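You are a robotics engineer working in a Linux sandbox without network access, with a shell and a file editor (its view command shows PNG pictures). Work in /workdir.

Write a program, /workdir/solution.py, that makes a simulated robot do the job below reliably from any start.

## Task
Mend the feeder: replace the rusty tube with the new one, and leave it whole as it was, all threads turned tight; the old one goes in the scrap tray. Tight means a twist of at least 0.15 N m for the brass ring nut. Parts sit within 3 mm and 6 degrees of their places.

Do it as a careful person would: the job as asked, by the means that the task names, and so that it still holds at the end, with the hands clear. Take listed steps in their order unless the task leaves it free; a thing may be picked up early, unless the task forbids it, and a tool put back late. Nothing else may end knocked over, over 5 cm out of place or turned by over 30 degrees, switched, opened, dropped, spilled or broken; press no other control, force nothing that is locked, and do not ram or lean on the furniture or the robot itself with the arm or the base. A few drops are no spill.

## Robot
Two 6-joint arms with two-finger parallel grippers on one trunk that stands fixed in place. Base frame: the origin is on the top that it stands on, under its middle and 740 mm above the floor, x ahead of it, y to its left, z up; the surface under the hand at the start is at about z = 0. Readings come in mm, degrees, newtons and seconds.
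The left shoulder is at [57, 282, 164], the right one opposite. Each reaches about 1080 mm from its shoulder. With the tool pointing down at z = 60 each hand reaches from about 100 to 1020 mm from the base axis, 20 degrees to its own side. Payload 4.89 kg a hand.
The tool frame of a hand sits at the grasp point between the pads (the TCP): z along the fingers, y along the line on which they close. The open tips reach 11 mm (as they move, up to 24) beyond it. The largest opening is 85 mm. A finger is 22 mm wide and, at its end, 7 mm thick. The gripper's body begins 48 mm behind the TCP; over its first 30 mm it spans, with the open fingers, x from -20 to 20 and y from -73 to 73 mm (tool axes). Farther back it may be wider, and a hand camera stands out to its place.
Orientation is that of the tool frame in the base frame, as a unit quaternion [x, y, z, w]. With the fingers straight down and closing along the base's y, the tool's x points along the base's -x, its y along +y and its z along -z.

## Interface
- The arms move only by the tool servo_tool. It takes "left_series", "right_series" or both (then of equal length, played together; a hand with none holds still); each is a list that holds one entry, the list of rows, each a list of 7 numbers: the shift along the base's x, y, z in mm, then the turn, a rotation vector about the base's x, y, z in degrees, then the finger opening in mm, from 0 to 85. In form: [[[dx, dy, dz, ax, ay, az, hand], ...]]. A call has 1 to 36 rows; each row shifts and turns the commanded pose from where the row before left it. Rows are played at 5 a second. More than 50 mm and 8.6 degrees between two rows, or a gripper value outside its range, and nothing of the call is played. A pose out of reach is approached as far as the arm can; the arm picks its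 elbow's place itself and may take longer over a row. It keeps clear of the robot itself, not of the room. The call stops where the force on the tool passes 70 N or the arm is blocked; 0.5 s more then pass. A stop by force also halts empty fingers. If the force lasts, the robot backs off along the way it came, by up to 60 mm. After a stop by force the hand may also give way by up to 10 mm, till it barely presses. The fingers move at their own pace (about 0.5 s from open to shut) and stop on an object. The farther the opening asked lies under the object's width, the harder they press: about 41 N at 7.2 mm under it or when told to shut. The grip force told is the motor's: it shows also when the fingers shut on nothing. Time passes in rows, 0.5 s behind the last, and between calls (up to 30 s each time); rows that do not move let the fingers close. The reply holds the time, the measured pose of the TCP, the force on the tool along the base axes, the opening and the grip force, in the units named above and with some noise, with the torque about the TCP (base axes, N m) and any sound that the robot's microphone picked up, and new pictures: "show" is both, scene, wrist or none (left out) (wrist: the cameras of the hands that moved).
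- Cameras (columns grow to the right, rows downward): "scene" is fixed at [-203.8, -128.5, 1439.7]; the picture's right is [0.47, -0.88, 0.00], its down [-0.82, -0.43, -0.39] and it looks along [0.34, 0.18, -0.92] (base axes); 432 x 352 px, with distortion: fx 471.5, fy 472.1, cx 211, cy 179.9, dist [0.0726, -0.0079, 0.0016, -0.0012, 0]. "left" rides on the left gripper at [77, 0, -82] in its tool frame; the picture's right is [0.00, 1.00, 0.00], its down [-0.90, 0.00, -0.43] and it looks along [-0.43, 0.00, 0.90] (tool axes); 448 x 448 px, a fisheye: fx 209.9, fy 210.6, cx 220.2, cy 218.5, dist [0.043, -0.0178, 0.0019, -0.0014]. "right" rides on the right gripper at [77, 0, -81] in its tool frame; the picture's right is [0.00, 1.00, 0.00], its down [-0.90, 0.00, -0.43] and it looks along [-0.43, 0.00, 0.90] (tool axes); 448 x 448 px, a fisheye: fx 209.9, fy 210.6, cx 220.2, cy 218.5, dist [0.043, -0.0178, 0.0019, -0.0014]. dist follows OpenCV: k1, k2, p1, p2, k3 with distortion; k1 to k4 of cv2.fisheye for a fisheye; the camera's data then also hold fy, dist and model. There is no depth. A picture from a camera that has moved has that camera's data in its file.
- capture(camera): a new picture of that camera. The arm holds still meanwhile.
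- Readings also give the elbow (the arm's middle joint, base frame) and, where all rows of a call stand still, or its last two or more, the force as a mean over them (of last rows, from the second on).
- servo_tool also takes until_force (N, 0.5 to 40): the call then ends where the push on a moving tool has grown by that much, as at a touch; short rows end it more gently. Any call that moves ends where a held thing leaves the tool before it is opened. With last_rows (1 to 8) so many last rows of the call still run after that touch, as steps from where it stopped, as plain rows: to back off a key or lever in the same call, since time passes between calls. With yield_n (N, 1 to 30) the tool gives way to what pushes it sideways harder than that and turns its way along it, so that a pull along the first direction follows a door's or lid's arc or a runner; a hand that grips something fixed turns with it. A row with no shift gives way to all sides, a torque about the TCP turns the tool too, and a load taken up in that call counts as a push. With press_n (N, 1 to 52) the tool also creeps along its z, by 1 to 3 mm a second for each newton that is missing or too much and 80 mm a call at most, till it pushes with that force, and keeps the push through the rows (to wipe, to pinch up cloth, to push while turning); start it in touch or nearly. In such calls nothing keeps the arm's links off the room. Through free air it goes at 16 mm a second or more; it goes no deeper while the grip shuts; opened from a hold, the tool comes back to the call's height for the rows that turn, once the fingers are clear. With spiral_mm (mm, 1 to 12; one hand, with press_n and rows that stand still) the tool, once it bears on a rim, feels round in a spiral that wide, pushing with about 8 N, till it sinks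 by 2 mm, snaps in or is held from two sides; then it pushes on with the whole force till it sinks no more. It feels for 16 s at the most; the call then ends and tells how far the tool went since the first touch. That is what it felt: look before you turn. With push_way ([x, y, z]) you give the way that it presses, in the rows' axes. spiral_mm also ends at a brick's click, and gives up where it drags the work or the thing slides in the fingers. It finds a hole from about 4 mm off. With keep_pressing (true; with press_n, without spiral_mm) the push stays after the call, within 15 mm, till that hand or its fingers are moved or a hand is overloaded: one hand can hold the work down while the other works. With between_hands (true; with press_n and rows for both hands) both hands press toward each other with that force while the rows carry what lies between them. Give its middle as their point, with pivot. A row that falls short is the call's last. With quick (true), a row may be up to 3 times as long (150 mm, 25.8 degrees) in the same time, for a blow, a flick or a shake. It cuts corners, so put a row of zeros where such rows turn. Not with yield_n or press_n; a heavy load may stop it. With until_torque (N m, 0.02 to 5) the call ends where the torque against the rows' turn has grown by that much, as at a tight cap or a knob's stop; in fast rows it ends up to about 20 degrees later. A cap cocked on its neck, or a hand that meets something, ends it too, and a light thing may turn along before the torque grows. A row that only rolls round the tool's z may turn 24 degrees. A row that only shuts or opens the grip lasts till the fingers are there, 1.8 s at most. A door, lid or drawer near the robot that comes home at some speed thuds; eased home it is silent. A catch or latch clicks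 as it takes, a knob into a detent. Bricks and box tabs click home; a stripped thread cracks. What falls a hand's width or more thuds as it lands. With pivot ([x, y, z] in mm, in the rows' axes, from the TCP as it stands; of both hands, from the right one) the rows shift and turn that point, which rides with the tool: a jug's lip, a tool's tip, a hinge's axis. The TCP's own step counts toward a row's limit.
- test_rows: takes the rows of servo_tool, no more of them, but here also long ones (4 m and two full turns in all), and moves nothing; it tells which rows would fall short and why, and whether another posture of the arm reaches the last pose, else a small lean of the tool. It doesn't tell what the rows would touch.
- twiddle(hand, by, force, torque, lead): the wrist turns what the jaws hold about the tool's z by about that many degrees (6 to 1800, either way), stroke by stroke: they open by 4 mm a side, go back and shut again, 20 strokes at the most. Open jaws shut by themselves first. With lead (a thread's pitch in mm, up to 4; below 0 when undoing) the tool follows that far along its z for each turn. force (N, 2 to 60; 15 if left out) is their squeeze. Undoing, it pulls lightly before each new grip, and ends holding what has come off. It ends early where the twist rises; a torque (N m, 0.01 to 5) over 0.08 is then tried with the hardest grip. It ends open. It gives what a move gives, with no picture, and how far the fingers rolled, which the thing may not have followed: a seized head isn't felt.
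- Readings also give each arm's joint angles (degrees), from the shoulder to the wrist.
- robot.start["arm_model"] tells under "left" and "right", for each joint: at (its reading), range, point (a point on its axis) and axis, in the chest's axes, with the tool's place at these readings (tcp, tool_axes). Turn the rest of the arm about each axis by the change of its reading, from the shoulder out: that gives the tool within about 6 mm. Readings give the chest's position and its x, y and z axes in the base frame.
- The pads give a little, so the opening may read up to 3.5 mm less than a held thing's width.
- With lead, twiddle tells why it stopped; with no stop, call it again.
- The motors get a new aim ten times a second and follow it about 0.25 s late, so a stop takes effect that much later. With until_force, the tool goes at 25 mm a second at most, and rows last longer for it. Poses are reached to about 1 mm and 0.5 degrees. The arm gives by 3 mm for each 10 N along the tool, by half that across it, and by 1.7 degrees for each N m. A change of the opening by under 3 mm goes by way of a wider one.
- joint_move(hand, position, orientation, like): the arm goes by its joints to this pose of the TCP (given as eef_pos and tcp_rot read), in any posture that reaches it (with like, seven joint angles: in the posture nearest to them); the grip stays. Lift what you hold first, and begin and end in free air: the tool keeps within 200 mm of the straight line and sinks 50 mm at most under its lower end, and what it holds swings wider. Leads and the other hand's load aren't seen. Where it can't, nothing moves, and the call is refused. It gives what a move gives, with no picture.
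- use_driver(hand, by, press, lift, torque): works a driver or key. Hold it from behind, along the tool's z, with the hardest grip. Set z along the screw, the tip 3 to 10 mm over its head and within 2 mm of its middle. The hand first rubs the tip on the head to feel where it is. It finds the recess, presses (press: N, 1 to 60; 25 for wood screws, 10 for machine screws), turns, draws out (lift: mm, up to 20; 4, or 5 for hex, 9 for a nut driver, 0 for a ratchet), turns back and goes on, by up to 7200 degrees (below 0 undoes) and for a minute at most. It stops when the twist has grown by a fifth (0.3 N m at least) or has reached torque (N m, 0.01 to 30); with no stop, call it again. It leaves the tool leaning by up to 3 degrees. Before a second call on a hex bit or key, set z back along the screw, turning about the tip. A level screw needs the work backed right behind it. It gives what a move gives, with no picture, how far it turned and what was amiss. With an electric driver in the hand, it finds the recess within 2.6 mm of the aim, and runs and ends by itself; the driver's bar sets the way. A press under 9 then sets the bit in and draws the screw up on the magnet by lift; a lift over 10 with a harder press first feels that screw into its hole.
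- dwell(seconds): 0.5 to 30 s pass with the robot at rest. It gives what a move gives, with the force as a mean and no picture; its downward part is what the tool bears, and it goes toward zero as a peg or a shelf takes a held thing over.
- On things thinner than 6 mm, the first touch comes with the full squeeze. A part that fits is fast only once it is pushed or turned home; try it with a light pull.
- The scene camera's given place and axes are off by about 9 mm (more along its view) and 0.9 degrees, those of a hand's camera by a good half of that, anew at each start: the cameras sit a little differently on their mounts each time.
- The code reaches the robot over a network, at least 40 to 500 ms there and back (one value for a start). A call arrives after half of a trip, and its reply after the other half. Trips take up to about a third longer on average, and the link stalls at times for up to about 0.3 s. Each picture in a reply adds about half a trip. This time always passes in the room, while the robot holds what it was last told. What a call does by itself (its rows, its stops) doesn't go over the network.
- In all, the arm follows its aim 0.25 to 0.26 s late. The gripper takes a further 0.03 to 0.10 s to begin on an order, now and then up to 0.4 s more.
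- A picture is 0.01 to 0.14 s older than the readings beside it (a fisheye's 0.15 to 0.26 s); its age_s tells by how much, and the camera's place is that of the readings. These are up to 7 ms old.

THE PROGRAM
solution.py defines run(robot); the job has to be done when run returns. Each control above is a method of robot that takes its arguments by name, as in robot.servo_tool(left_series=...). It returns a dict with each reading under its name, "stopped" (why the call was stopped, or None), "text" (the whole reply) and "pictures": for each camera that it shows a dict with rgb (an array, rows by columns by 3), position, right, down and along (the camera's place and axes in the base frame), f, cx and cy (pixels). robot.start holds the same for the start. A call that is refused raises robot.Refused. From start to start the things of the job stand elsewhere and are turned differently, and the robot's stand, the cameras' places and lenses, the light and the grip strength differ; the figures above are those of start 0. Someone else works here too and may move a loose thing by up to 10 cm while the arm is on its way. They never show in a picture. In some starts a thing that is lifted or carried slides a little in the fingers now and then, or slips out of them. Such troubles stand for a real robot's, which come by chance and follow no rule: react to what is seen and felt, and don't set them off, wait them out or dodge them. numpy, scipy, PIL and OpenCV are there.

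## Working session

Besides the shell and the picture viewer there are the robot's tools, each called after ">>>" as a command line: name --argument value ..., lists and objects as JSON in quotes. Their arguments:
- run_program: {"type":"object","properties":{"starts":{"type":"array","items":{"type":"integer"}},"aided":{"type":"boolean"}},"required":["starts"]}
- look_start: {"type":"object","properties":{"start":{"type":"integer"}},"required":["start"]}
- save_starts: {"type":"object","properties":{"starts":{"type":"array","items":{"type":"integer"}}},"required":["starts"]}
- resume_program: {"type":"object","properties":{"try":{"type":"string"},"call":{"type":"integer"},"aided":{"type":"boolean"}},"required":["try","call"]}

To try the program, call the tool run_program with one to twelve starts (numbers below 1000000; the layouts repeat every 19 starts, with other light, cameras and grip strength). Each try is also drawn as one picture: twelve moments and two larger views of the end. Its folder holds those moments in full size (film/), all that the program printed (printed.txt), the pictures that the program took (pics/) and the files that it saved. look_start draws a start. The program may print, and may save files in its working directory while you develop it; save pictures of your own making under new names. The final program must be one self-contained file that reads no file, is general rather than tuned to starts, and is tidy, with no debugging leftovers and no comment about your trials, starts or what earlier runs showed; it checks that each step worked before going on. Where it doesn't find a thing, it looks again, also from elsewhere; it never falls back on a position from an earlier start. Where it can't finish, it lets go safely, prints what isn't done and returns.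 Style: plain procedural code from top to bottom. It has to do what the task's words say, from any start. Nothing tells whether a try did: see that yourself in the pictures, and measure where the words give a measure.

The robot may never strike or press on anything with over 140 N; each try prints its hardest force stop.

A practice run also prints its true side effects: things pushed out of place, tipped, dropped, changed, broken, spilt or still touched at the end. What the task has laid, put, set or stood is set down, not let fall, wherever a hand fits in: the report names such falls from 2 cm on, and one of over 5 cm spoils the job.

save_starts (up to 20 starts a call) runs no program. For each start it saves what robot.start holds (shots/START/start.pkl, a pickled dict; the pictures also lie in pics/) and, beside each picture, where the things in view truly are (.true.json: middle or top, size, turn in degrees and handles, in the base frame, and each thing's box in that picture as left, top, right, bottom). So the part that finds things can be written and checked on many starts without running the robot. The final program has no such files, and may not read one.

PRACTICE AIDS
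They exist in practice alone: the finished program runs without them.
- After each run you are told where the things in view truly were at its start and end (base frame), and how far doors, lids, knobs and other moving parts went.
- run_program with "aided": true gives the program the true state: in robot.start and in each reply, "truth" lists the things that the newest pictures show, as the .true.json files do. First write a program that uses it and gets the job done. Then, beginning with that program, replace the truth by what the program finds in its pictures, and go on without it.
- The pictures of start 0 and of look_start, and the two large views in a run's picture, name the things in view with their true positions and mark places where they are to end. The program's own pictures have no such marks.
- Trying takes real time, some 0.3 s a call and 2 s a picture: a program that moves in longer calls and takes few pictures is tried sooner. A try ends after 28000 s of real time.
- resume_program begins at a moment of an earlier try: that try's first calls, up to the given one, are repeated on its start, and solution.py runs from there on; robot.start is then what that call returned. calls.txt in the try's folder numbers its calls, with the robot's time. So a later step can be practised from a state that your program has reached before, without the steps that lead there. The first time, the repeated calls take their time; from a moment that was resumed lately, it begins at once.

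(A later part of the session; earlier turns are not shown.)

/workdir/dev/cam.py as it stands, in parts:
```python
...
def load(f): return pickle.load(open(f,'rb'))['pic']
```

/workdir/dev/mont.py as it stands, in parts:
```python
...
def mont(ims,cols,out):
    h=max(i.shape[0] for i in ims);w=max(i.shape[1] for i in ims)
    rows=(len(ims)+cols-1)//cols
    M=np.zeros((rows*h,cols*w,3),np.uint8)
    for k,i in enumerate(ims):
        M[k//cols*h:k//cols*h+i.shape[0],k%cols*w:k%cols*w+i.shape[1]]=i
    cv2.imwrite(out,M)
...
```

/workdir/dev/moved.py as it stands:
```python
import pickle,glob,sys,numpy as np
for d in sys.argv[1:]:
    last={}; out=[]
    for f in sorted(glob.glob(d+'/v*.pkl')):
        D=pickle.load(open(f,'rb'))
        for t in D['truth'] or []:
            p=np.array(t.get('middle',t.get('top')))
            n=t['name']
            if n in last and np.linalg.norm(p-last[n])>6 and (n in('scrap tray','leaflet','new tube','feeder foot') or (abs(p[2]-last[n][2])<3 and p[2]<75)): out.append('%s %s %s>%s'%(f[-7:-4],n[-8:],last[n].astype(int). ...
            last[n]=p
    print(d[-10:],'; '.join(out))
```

```bash
cd /workdir/dev && sed -i "s/t.get('middle',t.get('top'))/t.get('centre',t.get('top'))/" moved.py && python3 moved.py ../runs/011_start{1,2,3,4,5,6,7,8,9,10,11,12}; cat mont.py | head -20; grep "rod tip" ../runs/011_start5/log.txt | cut -c1-150
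```

```text
011_start1 003 rap tray [225, -158, 16]>[225, -158, 27]; 004 rap tray [225, -158, 27]>[225, -158, 16]; 004 rap tray [225, -158, 16]>[225, -158, 27]; 005 rap tray [225, -158, 27]>[225, -158, 16]; 005 rap tray [225, -158, 16]>[225, -158, 27]; 006 rap tray [225, -158, 27]>[225, -158, 16]; 006 rap tray [225, -158, 16]>[225, -158, 27]; 007 rap tray [225, -158, 27]>[225, -158, 16]; 007 rap tray [225, -158, 16]>[225, -158, 27]; 008 rap tray [225, -158, 27]>[225, -158, 16]; 008 rap tray [225, -158, 16]>[225, -158, 27]; 009 rap tray [225, -158, 27]>[225, -158, 16]; 009 rap tray [225, -158, 16]>[225, -158, 27]; 010 rap tray [225, -158, 27]>[225, -158, 16]; 010 rap tray [225, -158, 16]>[225, -158, 27]; 011 rap tray [225, -158, 27]>[225, -158, 16]; 011 rap tray [225, -158, 16]>[225, -158, 27]; 012 rap tray [225, -158, 27]>[225, -158, 16]; 012 rap tray [225, -158, 16]>[225, -158, 27]; 013 rap tray [225, -158, 27]>[225, -158, 16]; 013 rap tray [225, -158, 16]>[225, -158, 27]; 014 rap tray [225, -158, 27]>[225, -158, 16]; 014 rap tray [225, -158, 16]>[225, -158, 27]; 015 new tube [156, 138, 69]>[224, 21, 81]; 015 rap tray [225, -158, 27]>[225, -158, 16]; 015 rap tray [225, -158, 16]>[225, -158, 27]; 016 rap tray [225, -158, 27]>[225, -158, 16]; 016 rap tray [225, -158, 16]>[225, -158, 27]; 017 rap tray [225, -158, 27]>[225, -158, 16]; 017 rap tray [225, -158, 16]>[225, -158, 27]; 018 rap tray [225, -158, 27]>[225, -158, 16]; 018 rap tray [225, -158, 16]>[225, -158, 27]; 019 rap tray [225, -158, 27]>[225, -158, 16]; 019 rap tray [225, -158, 16]>[225, -158, 27]; 020 rap tray [225, -158, 27]>[225, -158, 16]; 020 rap tray [225, -158, 16]>[225, -158, 27]; 021 rap tray [225, -158, 27]>[225, -158, 16]; 021 rap tray [225, -158, 16]>[225, -158, 27]; 022 rap tray [225, -158, 27]>[225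, -158, 16]; 022 rap tray [225, -158, 16]>[225, -158, 27]; 023 rap tray [225, -158, 27]>[225, -158, 16]; 023 rap tray [225, -158, 16]>[225, -158, 27]; 024 rap tray [225, -158, 27]>[225, -158, 16]; 024 rap tray [225, -158, 16]>[225, -158, 27]; 025 rap tray [225, -158, 27]>[225, -158, 16]; 025 rap tray [225, -158, 16]>[225, -158, 27]; 026 rap tray [225, -158, 27]>[225, -158, 16]; 026 rap tray [225, -158, 16]>[225, -158, 27]; 027 rap tray [225, -158, 27]>[225, -158, 16]; 027 rap tray [225, -158, 16]>[225, -158, 27]; 028 rap tray [225, -158, 27]>[225, -158, 16]; 028 rap tray [225, -158, 16]>[225, -158, 27]; 029 rap tray [225, -158, 27]>[225, -158, 16]; 029 rap tray [225, -158, 16]>[225, -158, 27]; 030 rap tray [225, -158, 27]>[225, -158, 16]; 030 rap tray [225, -158, 16]>[225, -158, 27]
011_start2 003 rap tray [225, -208, 16]>[225, -208, 27]; 004 rap tray [225, -208, 27]>[225, -208, 16]; 004 rap tray [225, -208, 16]>[225, -208, 27]; 005 rap tray [225, -208, 27]>[225, -208, 16]; 005 rap tray [225, -208, 16]>[225, -208, 27]; 006 rap tray [225, -208, 27]>[225, -208, 16]; 006 rap tray [225, -208, 16]>[225, -208, 27]; 007 rap tray [225, -208, 27]>[225, -208, 16]; 007 rap tray [225, -208, 16]>[225, -208, 27]; 008 rap tray [225, -208, 27]>[225, -208, 16]; 008 rap tray [225, -208, 16]>[225, -208, 27]; 009 rap tray [225, -208, 27]>[225, -208, 16]; 009 rap tray [225, -208, 16]>[225, -208, 27]; 010 rap tray [225, -208, 27]>[225, -208, 16]; 011 rap tray [225, -208, 16]>[225, -208, 27]; 012 rap tray [225, -208, 27]>[225, -208, 16]
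011_start3 003 rap tray [225, -158, 16]>[225, -158, 27]; 004 rap tray [225, -158, 27]>[225, -158, 16]; 004 rap tray [225, -158, 16]>[225, -158, 27]; 005 rap tray [225, -158, 27]>[225, -158, 16]; 005 rap tray [225, -158, 16]>[225, -158, 27]; 006 rap tray [225, -158, 27]>[225, -158, 16]; 006 rap tray [225, -158, 16]>[225, -158, 27]; 007 rap tray [225, -158, 27]>[225, -158, 16]; 007 rap tray [225, -158, 16]>[225, -158, 27]; 008 rap tray [225, -158, 27]>[225, -158, 16]; 008 rap tray [225, -158, 16]>[225, -158, 27]; 009 rap tray [225, -158, 27]>[225, -158, 16]; 009 rap tray [225, -158, 16]>[225, -158, 27]; 010 rap tray [225, -158, 27]>[225, -158, 16]; 010 rap tray [225, -158, 16]>[225, -158, 27]; 011 rap tray [225, -158, 27]>[225, -158, 16]; 011 rap tray [225, -158, 16]>[225, -158, 27]; 012 rap tray [225, -158, 27]>[225, -158, 16]; 012 rap tray [225, -158, 16]>[225, -158, 27]; 013 rap tray [225, -158, 27]>[225, -158, 16]; 014 rap tray [225, -158, 16]>[225, -158, 27]; 015 new tube [272, 240, 69]>[224, 21, 81]; 015 rap tray [225, -158, 27]>[225, -158, 16]; 015 rap tray [225, -158, 16]>[225, -158, 27]; 016 rap tray [225, -158, 27]>[225, -158, 16]; 016 rap tray [225, -158, 16]>[225, -158, 27]; 017 rap tray [225, -158, 27]>[225, -158, 16]; 017 rap tray [225, -158, 16]>[225, -158, 27]; 018 rap tray [225, -158, 27]>[225, -158, 16]; 018 rap tray [225, -158, 16]>[225, -158, 27]; 019 rap tray [225, -158, 27]>[225, -158, 16]; 019 rap tray [225, -158, 16]>[225, -158, 27]; 020 rap tray [225, -158, 27]>[225, -158, 16]; 020 rap tray [225, -158, 16]>[225, -158, 27]; 021 rap tray [225, -158, 27]>[225, -158, 16]; 021 rap tray [225, -158, 16]>[225, -158, 27]; 022 rap tray [225, -158, 27]>[225, -158, 16]; 022 rap tray [225, -158, 16]>[225, -158, 27]; 023 rap tray [225, -158, 27]>[225, -158, 16];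 023 rap tray [225, -158, 16]>[225, -158, 27]; 024 rap tray [225, -158, 27]>[225, -158, 16]; 024 rap tray [225, -158, 16]>[225, -158, 27]; 025 rap tray [225, -158, 27]>[225, -158, 16]; 025 rap tray [225, -158, 16]>[225, -158, 27]; 026 rap tray [225, -158, 27]>[225, -158, 16]; 026 rap tray [225, -158, 16]>[225, -158, 27]; 027 rap tray [225, -158, 27]>[225, -158, 16]; 027 rap tray [225, -158, 16]>[225, -158, 27]; 028 rap tray [225, -158, 27]>[225, -158, 16]; 028 rap tray [225, -158, 16]>[225, -158, 27]; 029 rap tray [225, -158, 27]>[225, -158, 16]; 029 rap tray [225, -158, 16]>[225, -158, 27]; 030 rap tray [225, -158, 27]>[225, -158, 16]; 030 rap tray [225, -158, 16]>[225, -158, 27]
011_start4 003 rap tray [225, -208, 16]>[225, -208, 27]; 004 rap tray [225, -208, 27]>[225, -208, 16]; 004 rap tray [225, -208, 16]>[225, -208, 27]; 005 rap tray [225, -208, 27]>[225, -208, 16]; 005 rap tray [225, -208, 16]>[225, -208, 27]; 006 rap tray [225, -208, 27]>[225, -208, 16]; 006 rap tray [225, -208, 16]>[225, -208, 27]; 007 rap tray [225, -208, 27]>[225, -208, 16]; 007 rap tray [225, -208, 16]>[225, -208, 27]; 008 rap tray [225, -208, 27]>[225, -208, 16]; 008 rap tray [225, -208, 16]>[225, -208, 27]; 009 rap tray [225, -208, 27]>[225, -208, 16]; 009 rap tray [225, -208, 16]>[225, -208, 27]; 010 rap tray [225, -208, 27]>[225, -208, 16]; 011 rap tray [225, -208, 16]>[225, -208, 27]; 012 rap tray [225, -208, 27]>[225, -208, 16]
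011_start5 001 rap tray [225, -108, 16]>[225, -108, 27]; 002 rap tray [225, -108, 27]>[225, -108, 16]; 002 rap tray [225, -108, 16]>[225, -108, 27]; 003 rap tray [225, -108, 27]>[225, -108, 16]; 003 rap tray [225, -108, 16]>[225, -108, 27]; 004 rap tray [225, -108, 27]>[225, -108, 16]; 004 rap tray [225, -108, 16]>[225, -108, 27]; 005 rap tray [225, -108, 27]>[225, -108, 16]; 005 rap tray [225, -108, 16]>[225, -108, 27]; 006 rap tray [225, -108, 27]>[225, -108, 16]; 006 rap tray [225, -108, 16]>[225, -108, 27]; 007 rap tray [225, -108, 27]>[225, -108, 16]; 007 rap tray [225, -108, 16]>[225, -108, 27]; 008 rap tray [225, -108, 27]>[225, -108, 16]; 008 rap tray [225, -108, 16]>[225, -108, 27]; 009 rap tray [225, -108, 27]>[225, -108, 16]; 009 rap tray [225, -108, 16]>[225, -108, 27]; 010 rap tray [225, -108, 27]>[225, -108, 16]; 010 rap tray [225, -108, 16]>[225, -108, 27]; 011 rap tray [225, -108, 27]>[225, -108, 16]; 011 rap tray [225, -108, 16]>[225, -108, 27]; 012 rap tray [225, -108, 27]>[225, -108, 16]; 012 rap tray [225, -108, 16]>[225, -108, 27]; 013 rap tray [225, -108, 27]>[225, -108, 16]; 015 new tube [242, 335, 69]>[488, 232, 40]; 015 rap tray [225, -108, 16]>[225, -108, 27]; 016 rap tray [225, -108, 27]>[225, -108, 16]; 016 rap tray [225, -108, 16]>[225, -108, 27]; 017 rap tray [225, -108, 27]>[225, -108, 16]; 018 new tube [488, 232, 40]>[497, 236, 40]; 019 new tube [497, 236, 40]>[490, 232, 40]; 020 new tube [490, 232, 40]>[332, 361, 40]; 021 new tube [332, 361, 40]>[331, 326, 69]; 023 new tube [331, 326, 69]>[337, 348, 69]
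011_start6 003 rap tray [225, -158, 16]>[225, -158, 27]; 004 rap tray [225, -158, 27]>[225, -158, 16]; 004 rap tray [225, -158, 16]>[225, -158, 27]; 005 rap tray [225, -158, 27]>[225, -158, 16]; 005 rap tray [225, -158, 16]>[225, -158, 27]; 006 rap tray [225, -158, 27]>[225, -158, 16]; 006 rap tray [225, -158, 16]>[225, -158, 27]; 007 rap tray [225, -158, 27]>[225, -158, 16]; 007 rap tray [225, -158, 16]>[225, -158, 27]; 008 rap tray [225, -158, 27]>[225, -158, 16]; 008 rap tray [225, -158, 16]>[225, -158, 27]; 009 rap tray [225, -158, 27]>[225, -158, 16]; 009 rap tray [225, -158, 16]>[225, -158, 27]; 010 rap tray [225, -158, 27]>[225, -158, 16]; 010 rap tray [225, -158, 16]>[225, -158, 27]; 011 rap tray [225, -158, 27]>[225, -158, 16]; 011 rap tray [225, -158, 16]>[225, -158, 27]; 012 rap tray [225, -158, 27]>[225, -158, 16]; 012 rap tray [225, -158, 16]>[225, -158, 27]; 013 rap tray [225, -158, 27]>[225, -158, 16]; 013 rap tray [225, -158, 16]>[225, -158, 27]; 014 rap tray [225, -158, 27]>[225, -158, 16]; 015 rap tray [225, -158, 16]>[225, -158, 27]; 016 rap tray [225, -158, 27]>[225, -158, 16]
011_start7 003 rap tray [225, -158, 16]>[225, -158, 27]; 004 rap tray [225, -158, 27]>[225, -158, 16]; 004 rap tray [225, -158, 16]>[225, -158, 27]; 005 rap tray [225, -158, 27]>[225, -158, 16]; 005 rap tray [225, -158, 16]>[225, -158, 27]; 006 rap tray [225, -158, 27]>[225, -158, 16]; 006 rap tray [225, -158, 16]>[225, -158, 27]
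011_start8 001 rap tray [225, -108, 16]>[225, -108, 27]; 002 rap tray [225, -108, 27]>[225, -108, 16]; 002 rap tray [225, -108, 16]>[225, -108, 27]; 003 rap tray [225, -108, 27]>[225, -108, 16]; 003 rap tray [225, -108, 16]>[225, -108, 27]; 004 rap tray [225, -108, 27]>[225, -108, 16]; 004 rap tray [225, -108, 16]>[225, -108, 27]; 005 rap tray [225, -108, 27]>[225, -108, 16]; 005 rap tray [225, -108, 16]>[225, -108, 27]; 006 rap tray [225, -108, 27]>[225, -108, 16]; 006 rap tray [225, -108, 16]>[225, -108, 27]; 007 rap tray [225, -108, 27]>[225, -108, 16]; 007 rap tray [225, -108, 16]>[225, -108, 27]; 008 rap tray [225, -108, 27]>[225, -108, 16]; 008 rap tray [225, -108, 16]>[225, -108, 27]; 009 rap tray [225, -108, 27]>[225, -108, 16]; 009 rap tray [225, -108, 16]>[225, -108, 27]; 010 rap tray [225, -108, 27]>[225, -108, 16]; 010 rap tray [225, -108, 16]>[225, -108, 27]; 011 rap tray [225, -108, 27]>[225, -108, 16]; 011 rap tray [225, -108, 16]>[225, -108, 27]; 012 rap tray [225, -108, 27]>[225, -108, 16]; 012 rap tray [225, -108, 16]>[225, -108, 27]; 013 rap tray [225, -108, 27]>[225, -108, 16]; 013 rap tray [225, -108, 16]>[225, -108, 27]; 014 rap tray [225, -108, 27]>[225, -108, 16]; 014 rap tray [225, -108, 16]>[225, -108, 27]; 015 rap tray [225, -108, 27]>[225, -108, 16]; 015 rap tray [225, -108, 16]>[225, -108, 27]; 016 rap tray [225, -108, 27]>[225, -108, 16]; 018 rap tray [225, -108, 16]>[225, -108, 27]
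011_start9 003 rap tray [275, -308, 16]>[275, -308, 27]; 004 rap tray [275, -308, 27]>[275, -308, 16]; 004 rap tray [275, -308, 16]>[275, -308, 27]; 005 rap tray [275, -308, 27]>[275, -308, 16]; 005 rap tray [275, -308, 16]>[275, -308, 27]; 006 rap tray [275, -308, 27]>[275, -308, 16]; 006 rap tray [275, -308, 16]>[275, -308, 27]; 007 rap tray [275, -308, 27]>[275, -308, 16]; 007 rap tray [275, -308, 16]>[275, -308, 27]; 008 rap tray [275, -308, 27]>[275, -308, 16]; 008 rap tray [275, -308, 16]>[275, -308, 27]; 009 rap tray [275, -308, 27]>[275, -308, 16]; 009 rap tray [275, -308, 16]>[275, -308, 27]; 010 rap tray [275, -308, 27]>[275, -308, 16]; 011 rap tray [275, -308, 16]>[275, -308, 27]; 012 rap tray [275, -308, 27]>[275, -308, 16]
11_start10 003 rap tray [225, -158, 16]>[225, -158, 27]; 004 rap tray [225, -158, 27]>[225, -158, 16]; 004 rap tray [225, -158, 16]>[225, -158, 27]; 005 rap tray [225, -158, 27]>[225, -158, 16]; 005 rap tray [225, -158, 16]>[225, -158, 27]; 006 rap tray [225, -158, 27]>[225, -158, 16]; 006 rap tray [225, -158, 16]>[225, -158, 27]; 007 rap tray [225, -158, 27]>[225, -158, 16]; 007 rap tray [225, -158, 16]>[225, -158, 27]; 008 rap tray [225, -158, 27]>[225, -158, 16]; 008 rap tray [225, -158, 16]>[225, -158, 27]; 009 rap tray [225, -158, 27]>[225, -158, 16]; 009 rap tray [225, -158, 16]>[225, -158, 27]; 010 rap tray [225, -158, 27]>[225, -158, 16]; 010 rap tray [225, -158, 16]>[225, -158, 27]; 011 rap tray [225, -158, 27]>[225, -158, 16]; 011 rap tray [225, -158, 16]>[225, -158, 27]; 012 rap tray [225, -158, 27]>[225, -158, 16]; 012 rap tray [225, -158, 16]>[225, -158, 27]; 013 rap tray [225, -158, 27]>[225, -158, 16]; 014 rap tray [225, -158, 16]>[225, -158, 27]; 015 new tube [229, 226, 69]>[225, 22, 81]; 015 rap tray [225, -158, 27]>[225,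 -158, 16]; 015 rap tray [225, -158, 16]>[225, -158, 27]; 016 rap tray [225, -158, 27]>[225, -158, 16]; 016 rap tray [225, -158, 16]>[225, -158, 27]; 017 rap tray [225, -158, 27]>[225, -158, 16]; 017 rap tray [225, -158, 16]>[225, -158, 27]; 018 rap tray [225, -158, 27]>[225, -158, 16]; 018 rap tray [225, -158, 16]>[225, -158, 27]; 019 rap tray [225, -158, 27]>[225, -158, 16]; 019 rap tray [225, -158, 16]>[225, -158, 27]; 020 rap tray [225, -158, 27]>[225, -158, 16]; 020 rap tray [225, -158, 16]>[225, -158, 27]; 021 rap tray [225, -158, 27]>[225, -158, 16]; 021 rap tray [225, -158, 16]>[225, -158, 27]; 022 rap tray [225, -158, 27]>[225, -158, 16]; 022 rap tray [225, -158, 16]>[225, -158, 27]; 023 rap tray [225, -158, 27]>[225, -158, 16]; 023 rap tray [225, -158, 16]>[225, -158, 27]; 024 rap tray [225, -158, 27]>[225, -158, 16]; 024 rap tray [225, -158, 16]>[225, -158, 27]; 025 rap tray [225, -158, 27]>[225, -158, 16]; 025 rap tray [225, -158, 16]>[225, -158, 27]; 026 rap tray [225, -158, 27]>[225, -158, 16]; 026 rap tray [225, -158, 16]>[225, -158, 27]; 027 rap tray [225, -158, 27]>[225, -158, 16]; 027 rap tray [225, -158, 16]>[225, -158, 27]; 028 rap tray [225, -158, 27]>[225, -158, 16]; 028 rap tray [225, -158, 16]>[225, -158, 27]; 029 rap tray [225, -158, 27]>[225, -158, 16]; 029 rap tray [225, -158, 16]>[225, -158, 27]; 030 rap tray [225, -158, 27]>[225, -158, 16]; 030 rap tray [225, -158, 16]>[225, -158, 27]
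11_start11 003 rap tray [275, -308, 16]>[275, -308, 27]; 004 rap tray [275, -308, 27]>[275, -308, 16]; 004 rap tray [275, -308, 16]>[275, -308, 27]; 005 rap tray [275, -308, 27]>[275, -308, 16]; 005 rap tray [275, -308, 16]>[275, -308, 27]; 006 rap tray [275, -308, 27]>[275, -308, 16]; 006 rap tray [275, -308, 16]>[275, -308, 27]; 007 rap tray [275, -308, 27]>[275, -308, 16]; 007 rap tray [275, -308, 16]>[275, -308, 27]; 008 rap tray [275, -308, 27]>[275, -308, 16]; 008 rap tray [275, -308, 16]>[275, -308, 27]; 009 rap tray [275, -308, 27]>[275, -308, 16]; 009 rap tray [275, -308, 16]>[275, -308, 27]; 010 rap tray [275, -308, 27]>[275, -308, 16]; 011 rap tray [275, -308, 16]>[275, -308, 27]; 012 rap tray [275, -308, 27]>[275, -308, 16]; 015 rap tray [275, -308, 16]>[275, -308, 27]; 016 rap tray [275, -308, 27]>[275, -308, 16]; 017 rap tray [275, -308, 16]>[275, -308, 27]; 018 rap tray [275, -308, 27]>[275, -308, 16]; 018 rap tray [275, -308, 16]>[275, -308, 27]
11_start12 003 rap tray [225, -158, 16]>[225, -158, 27]; 004 rap tray [225, -158, 27]>[225, -158, 16]; 004 rap tray [225, -158, 16]>[225, -158, 27]; 005 rap tray [225, -158, 27]>[225, -158, 16]; 005 rap tray [225, -158, 16]>[225, -158, 27]; 006 rap tray [225, -158, 27]>[225, -158, 16]; 006 rap tray [225, -158, 16]>[225, -158, 27]; 007 rap tray [225, -158, 27]>[225, -158, 16]; 007 rap tray [225, -158, 16]>[225, -158, 27]; 008 rap tray [225, -158, 27]>[225, -158, 16]; 008 rap tray [225, -158, 16]>[225, -158, 27]; 009 rap tray [225, -158, 27]>[225, -158, 16]; 009 rap tray [225, -158, 16]>[225, -158, 27]; 010 rap tray [225, -158, 27]>[225, -158, 16]; 010 rap tray [225, -158, 16]>[225, -158, 27]; 011 rap tray [225, -158, 27]>[225, -158, 16]; 011 rap tray [225, -158, 16]>[225, -158, 27]; 012 rap tray [225, -158, 27]>[225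, -158, 16]; 012 rap tray [225, -158, 16]>[225, -158, 27]; 013 rap tray [225, -158, 27]>[225, -158, 16]; 014 rap tray [225, -158, 16]>[225, -158, 27]; 015 new tube [276, 255, 69]>[224, 20, 81]; 015 rap tray [225, -158, 27]>[225, -158, 16]; 015 rap tray [225, -158, 16]>[225, -158, 27]; 016 rap tray [225, -158, 27]>[225, -158, 16]; 016 rap tray [225, -158, 16]>[225, -158, 27]; 017 rap tray [225, -158, 27]>[225, -158, 16]; 017 rap tray [225, -158, 16]>[225, -158, 27]; 018 rap tray [225, -158, 27]>[225, -158, 16]; 018 rap tray [225, -158, 16]>[225, -158, 27]; 019 rap tray [225, -158, 27]>[225, -158, 16]; 019 rap tray [225, -158, 16]>[225, -158, 27]; 020 rap tray [225, -158, 27]>[225, -158, 16]; 020 rap tray [225, -158, 16]>[225, -158, 27]; 021 rap tray [225, -158, 27]>[225, -158, 16]; 021 rap tray [225, -158, 16]>[225, -158, 27]; 022 rap tray [225, -158, 27]>[225, -158, 16]; 022 rap tray [225, -158, 16]>[225, -158, 27]; 023 rap tray [225, -158, 27]>[225, -158, 16]; 023 rap tray [225, -158, 16]>[225, -158, 27]; 024 rap tray [225, -158, 27]>[225, -158, 16]; 024 rap tray [225, -158, 16]>[225, -158, 27]; 025 rap tray [225, -158, 27]>[225, -158, 16]; 025 rap tray [225, -158, 16]>[225, -158, 27]; 026 rap tray [225, -158, 27]>[225, -158, 16]; 026 rap tray [225, -158, 16]>[225, -158, 27]; 027 rap tray [225, -158, 27]>[225, -158, 16]; 027 rap tray [225, -158, 16]>[225, -158, 27]; 028 rap tray [225, -158, 27]>[225, -158, 16]; 028 rap tray [225, -158, 16]>[225, -158, 27]; 029 rap tray [225, -158, 27]>[225, -158, 16]; 029 rap tray [225, -158, 16]>[225, -158, 27]; 030 rap tray [225, -158, 27]>[225, -158, 16]; 030 rap tray [225, -158, 16]>[225, -158, 27]
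import cv2,numpy as np,sys
def mont(ims,cols,out):
    h=max(i.shape[0] for i in ims);w=max(i.shape[1] for i in ims)
    rows=(len(ims)+cols-1)//cols
    M=np.zeros((rows*h,cols*w,3),np.uint8)
    for k,i in enumerate(ims):
        M[k//cols*h:k//cols*h+i.shape[0],k%cols*w:k%cols*w+i.shape[1]]=i
    cv2.imwrite(out,M)
if __name__=='__main__':
    out=sys.argv[1];cols=int(sys.argv[2]);sc=float(sys.argv[3])
    ims=[]
    for f in sys.argv[4:]:
        i=cv2.imread(f); i=cv2.resize(i,None,fx=sc,fy=sc,interpolation=cv2.INTER_CUBIC)
        cv2.putText(i,f[-34:],(2,12),0,0.4,(0,255,255),1); ims.append(i)
    mont(ims,cols,out)
 185 c123   refine view7 rod tip <0.79 (224.9 69.7 193.5) h0 u1.0> | p (223.8 68.5 231.3) y90 F (0.1 -0.4 -0.8) T -0.02 g 45.9
 207 c141   refine view8 rod tip <0.86 (225.2 69.3 193.5) h0 u1.0> | p (227.1 70 230.9) y90 F (-0.5 -1.6 0.1) T 0.04 g 49.6
 232 c161   refine view9 rod tip <0.62 (225.2 69.8 193.5) h0 u1.0> | p (225 67.6 229.5) y90 F (-0.2 -0.1 0.6) T 0.01 g 50.0
 261 c184   refine view11 rod tip <0.80 (224.8 70.6 193.5) h0 u1.0> | p (224.8 69.8 231.1) y90 F (0.1 0 0.3) T 0.01 g 80.1
 312 c228   refine view15 rod tip <0.39 (214.4 68.2 193.5) h0 u1.0> | p (223.8 68.2 228.7) y90 F (-0.1 -0.6 -1) T -0.02 g 0.1
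```

View /workdir/runs/011_start5/film.png

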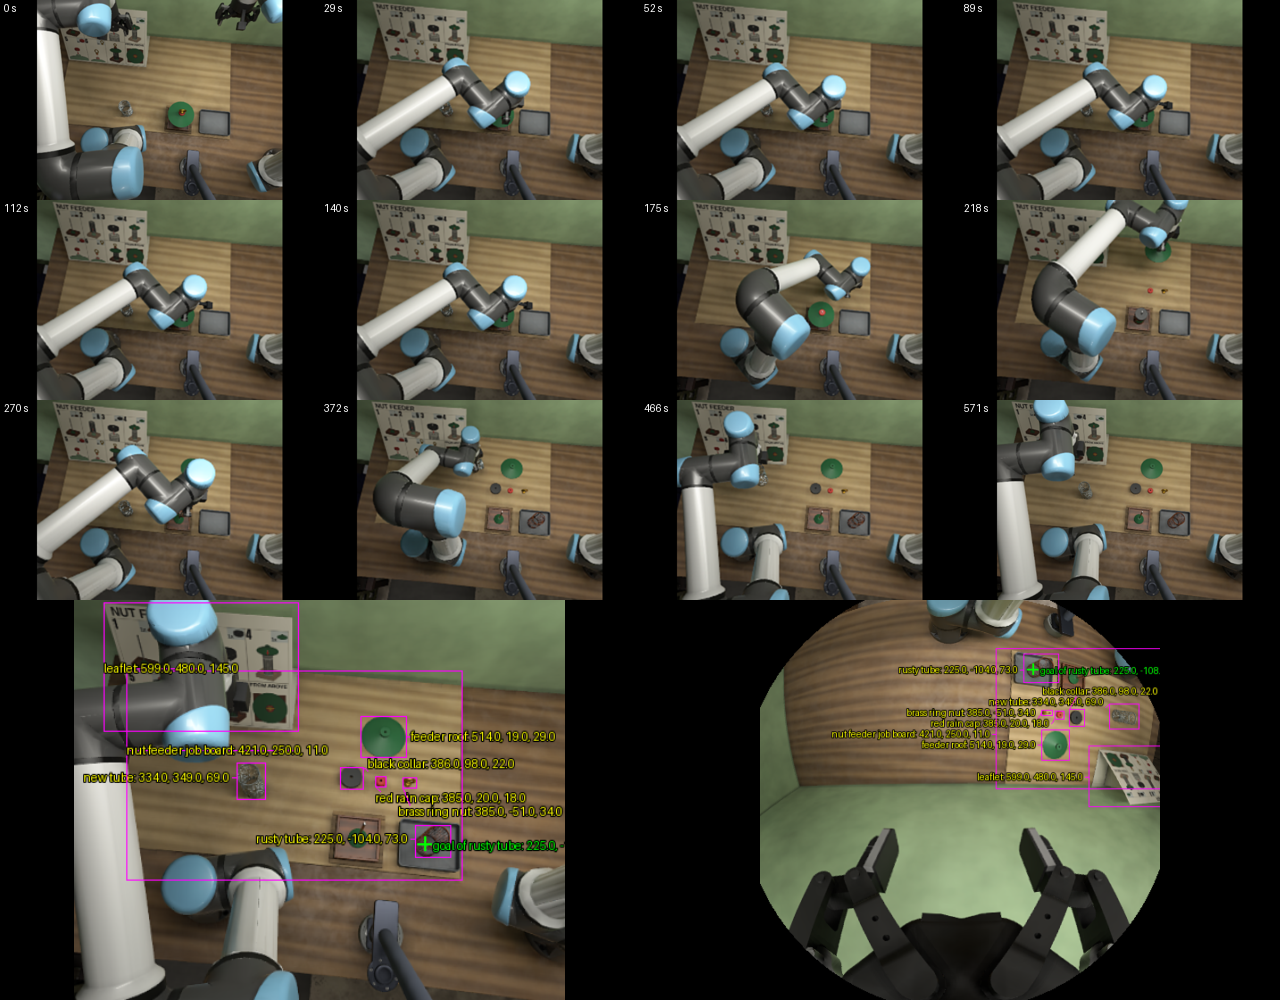

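```bash
cd /workdir && grep -v "refine\|  test" runs/011_start1/log.txt | tail -22 | cut -c1-150; echo; grep -v "  test" runs/011_start12/log.txt | grep -A14 "find (nut)" | cut -c1-150 | head -30
```

```text
 560 c392 twist () -> 0.04 | p (224.5 20 228.4) y90 F (0.5 -2.1 4.7) T 0.04 g 6.1
 566 c395 close_on (nut 6 40.1) -> True | p (224.3 20.8 227.8) y270 F (0.1 -0.1 0.6) T 0.02 g 6.1
 573 c398 twist () -> 0.07 | p (224.2 21.2 227.6) y90 F (1.2 -3.7 3.2) T 0.07 g 6.1
 578 c401 close_on (nut 6 40.1) -> True | p (224.8 20.9 226.8) y270 F (1.8 -0.5 0.1) T -0.01 g 5.8
 584 c404 twist () -> 0.01 | p (224.5 20.2 226.3) y90 F (0.3 -2 2.9) T 0.01 g 5.8
 589 c407 close_on (nut 6 40.1) -> True | p (225 21.1 227.8) y270 F (0 0.3 0.5) T -0.01 g 5.8
 596 c410 twist () -> 0 | p (224.9 20.4 227.3) y90 F (-0.8 -2.6 7.5) T 0 g 5.8
 601 c413 close_on (nut 6 40.1) -> True | p (224.6 21.1 226.2) y270 F (-0.9 0.9 0.6) T 0.02 g 6.0
 608 c416 twist () -> 0.01 | p (224.5 20.8 225.9) y90 F (0.3 -2.6 2.4) T 0.01 g 6.0
 614 c419 close_on (nut 6 40.1) -> True | p (224.3 21.7 225.1) y270 F (1.6 -0.2 0.2) T -0.03 g 5.8
 620 c422 twist () -> 0.04 | p (224.3 21 225.1) y90 F (0.7 -2.2 1.3) T 0.04 g 5.8
 625 c425 close_on (nut 6 40.1) -> True | p (224.6 21.5 225.8) y270 F (0.5 -0.3 1) T 0 g 6.2
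 632 c428 twist () -> 0.01 | p (224.5 20.4 225.3) y90 F (-0.5 -2.1 3.6) T 0.01 g 6.2
 637 c431 close_on (nut 6 40.1) -> True | p (224.1 21.5 225.7) y270 F (1.2 -0.5 0.5) T 0.04 g 5.9
 643 c434 twist () -> 0.06 | p (224.3 20.9 225.2) y90 F (0 -2.2 5.5) T 0.06 g 5.9
 648 c437 close_on (nut 6 40.1) -> True | p (224.6 21.2 224.8) y270 F (-1 0.6 2.6) T -0.01 g 6.2
 653 c440 twist () -> -0.03 | p (224.9 21.1 224.7) y234 F (0.6 0.6 -0.3) T -0.03 g 6.2
 656 c442 twist () -> -0.04 | p (225.1 20.8 224.5) y231 F (1.6 -1.7 0.4) T -0.04 g 6.2
 658 c444 twist () -> -0.14 | p (225.3 20.7 224.5) y225 F (1 0.5 0.5) T -0.14 g 6.2
 661 c446 twist () -> -0.13 | p (225.4 20.6 224.5) y221 F (0.2 0.8 -0.3) T -0.13 g 6.2
 662 c448   !! None ['left hand out of reach, approached as far as the arm can: row 4 (row 4: joint 6 at its end (1 is at the shoulder); short by 1.0 
 666 c449 close_on (nut 6 40.1) -> False | p (225.8 21.2 224.6) y306 F (-0.7 -1.7 0.5) T 0 g 33.7

 488 c336 find (nut) -> <0.56 (384.7 -100.4 12) h94 u1.0> | p (384.6 -102.1 257.7) y90 F (0.1 -0.1 0.9) T 0.01 g 49.8
 493 c340   refine view29 nut <0.68 (384.9 -100 12) h93 u1.0> | p (384.8 -99.9 101.8) y94 F (-0.3 -0.1 1) T 0.02 g 46.2
 497 c343 lower (52 4 5) -> False | p (385.8 -97.9 48.7) y94 F (0 -0.3 0.7) T 0.01 g 46.2
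 501 c346 close_on (nut 6 35.7) -> True | p (384.8 -100.3 50.1) y94 F (-1.3 -0.5 5.6) T 0.01 g 6.2
 501 c346 pick_up (nut) -> None | p (384.8 -100.3 50.1) y94 F (-1.3 -0.5 5.6) T 0.01 g 6.2
 507 c350 offset_in_hand (nut) -> (0.81 0.79 0) | p (225.4 19.3 252.7) y90 F (0.1 -0.4 -0.1) T -0.02 g 6.2
 514 c352 lower (234.2 3 5) -> False | p (225 24.3 233.8) y270 F (0 0.6 -0.7) T 0.02 g 6.2
 520 c357 lower (222.2 3 2) -> True | p (224.7 20.8 228) y270 F (-0.5 0.3 -0.4) T 0.02 g 6.2
 525 c361 lower (222.2 3 2) -> True | p (225.5 20 228.1) y270 F (0.2 -0.4 -2.4) T 0.03 g 6.2
 534 c369 lower (222.2 3 2) -> True | p (225.4 20.9 228) y270 F (-0.9 -0.8 -0.8) T 0.04 g 6.2
 538 c372 lower (222.2 3 2) -> True | p (225 21.3 228.3) y270 F (0.8 -1 1.2) T 0 g 6.2
 547 c380 lower (222.2 3 2) -> True | p (226.6 22.4 230.9) y270 F (-0.5 0.2 0.3) T -0.01 g 6.2
 550 c382 lower (222.2 3 2) -> True | p (226.6 19.8 230.8) y270 F (-0.1 0.7 0) T -0.01 g 6.2
 554 c385 lower (222.2 3 2) -> True | p (226.4 22.4 230.6) y270 F (0.1 -0.5 0) T 0.01 g 6.2
 564 c393 lower (222.2 3 2) -> True | p (225.3 20.8 228.1) y270 F (-0.7 -0.7 -0.3) T 0.01 g 6.2
```

```bash
cd /workdir && for s in 1 2 3 4 5 6 7 8 9 10 11 12; do echo -n "$s: "; grep " weight " runs/011_start$s/log.txt | sed -E 's/.*-> (\S+) .*/\1/' | tr '\n' ' '; echo; done; for s in 1 3 10 12; do grep "offset_in_hand\|feel_for" runs/011_start$s/log.txt | cut -c1-70 | tr '\n' ';'; echo; done
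```

```text
1: 0.9 3.1 3.5 3.3 2.4 3.2 3.5 3 3.3 2.9 3.1 2.7 -1.3 -0.1 2.3 
2: -0.9 4.4 4.8 4.9 5.3 5.8 5.6 4.6 5 5.3 4.6 5.1 4.2 1.2 0.9 
3: 0.5 2.8 3.4 3.2 3.4 3.5 3 3.9 3 4 3.6 3.4 3.7 -0.2 -0.7 2.9 
4: 0.2 3.3 3.7 3.4 3.5 3.1 3.9 3.8 4.2 3.6 3.1 4.3 2.8 0.4 -0.2 
5: -0.6 5.3 4.7 4.3 5 3.9 4.3 4.7 3.9 3.5 5.6 4.2 1.3 1.7 
6: 0.3 3.9 3.7 2.9 3.8 4.1 4.1 2.7 3 2.6 3.2 3.6 1.1 0.1 
7: 0 3.6 3.7 3.8 4.9 4.1 4 4.4 3.7 4.2 4 4 3 0.8 0.6 
8: 0.7 3.1 3.1 4.3 3.6 3.5 2.7 4 3.4 3.5 3.6 2.4 1.7 3.7 -0.1 0 
9: 0.1 3.3 1.5 4.3 4.2 4.6 4.5 3.3 3.6 3.4 4.6 4.2 3.8 3.8 -0.1 1.1 
10: 0 3.1 3.9 3.3 4.6 3.8 4.9 3.4 3.6 3.7 4.6 3.7 4.1 -0.2 0.7 4 
11: -0.1 4.1 4.6 3.6 4.1 3.8 3.9 4.3 3.9 5.1 4.5 4.6 3.7 0.8 -0.2 1.2 
12: 0.2 3.6 4 3.5 4.2 4.1 2.4 4.1 3.6 2.9 4.6 3.7 3.7 -0.2 0.7 3.6 
 370 c256 offset_in_hand (collar) -> (1.4 0.55 0.01) | p (223.3 20.6 2; 380 c264 feel_for_rod (collar 90) -> True | p (224 18.4 213.5) y90 F ; 412 c290 offset_in_hand (roof) -> (0.06 0.22 -0) | p (225.5 18.8 269.; 424 c299 feel_for_rod (roof 90) -> True | p (223.7 19.7 222) y90 F (0; 454 c325 offset_in_hand (cap) -> (-1.7 0.49 -0) | p (224.5 20.1 243.5; 465 c334 feel_for_rod (cap 90) -> True | p (224.4 21.2 212.7) y90 F (; 494 c358 offset_in_hand (nut) -> (0.8 0.21 0) | p (225.1 18.9 260.1) ; 504 c362 feel_for_rod (nut 270) -> True | p (224.6 20.5 229.9) y270 F;
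 395 c260 offset_in_hand (collar) -> (1.36 0.53 0.01) | p (225.2 23.7 ; 402 c264 feel_for_rod (collar 90) -> True | p (224.1 19.4 215.7) y90 ; 439 c293 offset_in_hand (roof) -> (0.26 -0.11 -0) | p (225.2 21.1 268; 445 c296 feel_for_rod (roof 90) -> True | p (225.9 20.9 223.2) y90 F ; 477 c322 offset_in_hand (cap) -> (-0.64 0.42 -0) | p (228.1 20.3 243.; 486 c328 feel_for_rod (cap 90) -> True | p (223.8 22.2 212.9) y90 F (; 516 c352 offset_in_hand (nut) -> (-0.09 0.67 0) | p (225.5 18.4 257.1; 529 c358 feel_for_rod (nut 270) -> True | p (225.4 19.7 228.7) y270 F;
 336 c256 offset_in_hand (collar) -> (1.01 0.84 0) | p (224.7 21 247.7; 343 c262 feel_for_rod (collar 90) -> True | p (224.1 19.6 216) y90 F ; 369 c286 offset_in_hand (roof) -> (0 0.07 -0) | p (224 20.3 268.2) y9; 380 c295 feel_for_rod (roof 90) -> True | p (224.3 20.6 221.3) y90 F ; 408 c324 offset_in_hand (cap) -> (-0.64 0.69 -0) | p (224.1 19.7 244); 416 c331 feel_for_rod (cap 90) -> True | p (224.1 20.8 211.3) y90 F (; 442 c356 offset_in_hand (nut) -> (-1.16 0.33 -0) | p (224.6 20.4 259.; 451 c359 feel_for_rod (nut 270) -> True | p (225.1 20.2 230.1) y270 F;
 386 c257 offset_in_hand (collar) -> (0.79 0.47 0) | p (223.5 20.4 243; 395 c263 feel_for_rod (collar 90) -> True | p (224.5 19.6 213.6) y90 ; 432 c292 offset_in_hand (roof) -> (-0.41 0.6 -0) | p (223 19.9 271.7); 439 c296 feel_for_rod (roof 90) -> True | p (224.8 20.8 222.9) y90 F ; 471 c322 offset_in_hand (cap) -> (-0.07 0.52 -0) | p (224 20.4 247.2); 476 c325 feel_for_rod (cap 90) -> True | p (225.2 20.7 212.4) y90 F (; 507 c350 offset_in_hand (nut) -> (0.81 0.79 0) | p (225.4 19.3 252.7); 606 c429 feel_for_rod (nut 270) -> True | p (224.2 21 227.9) y270 F (;
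```

```bash
cd /workdir/dev && cat > vm.py <<'EOF'
import sys,pickle,cv2,numpy as np
from mont import mont
ims=[]
for f in sys.argv[3:]:
    D=pickle.load(open(f,'rb')); i=np.ascontiguousarray(D['view']['rgb'][...,::-1]); s=float(sys.argv[2])
    i=cv2.resize(i,None,fx=s,fy=s,interpolation=cv2.INTER_CUBIC); cv2.putText(i,f[-22:],(2,12),0,0.4,(0,255,255),1); ims.append(i)
mont(ims,int(sys.argv[1]),'m.png')
EOF
python3 vm.py 3 1 ../runs/011_start6/v01{4,5,6}.pkl ../runs/011_start5/v01{5,7}.pkl ../runs/011_start11/v014.pkl
```

```text
(no output)
```

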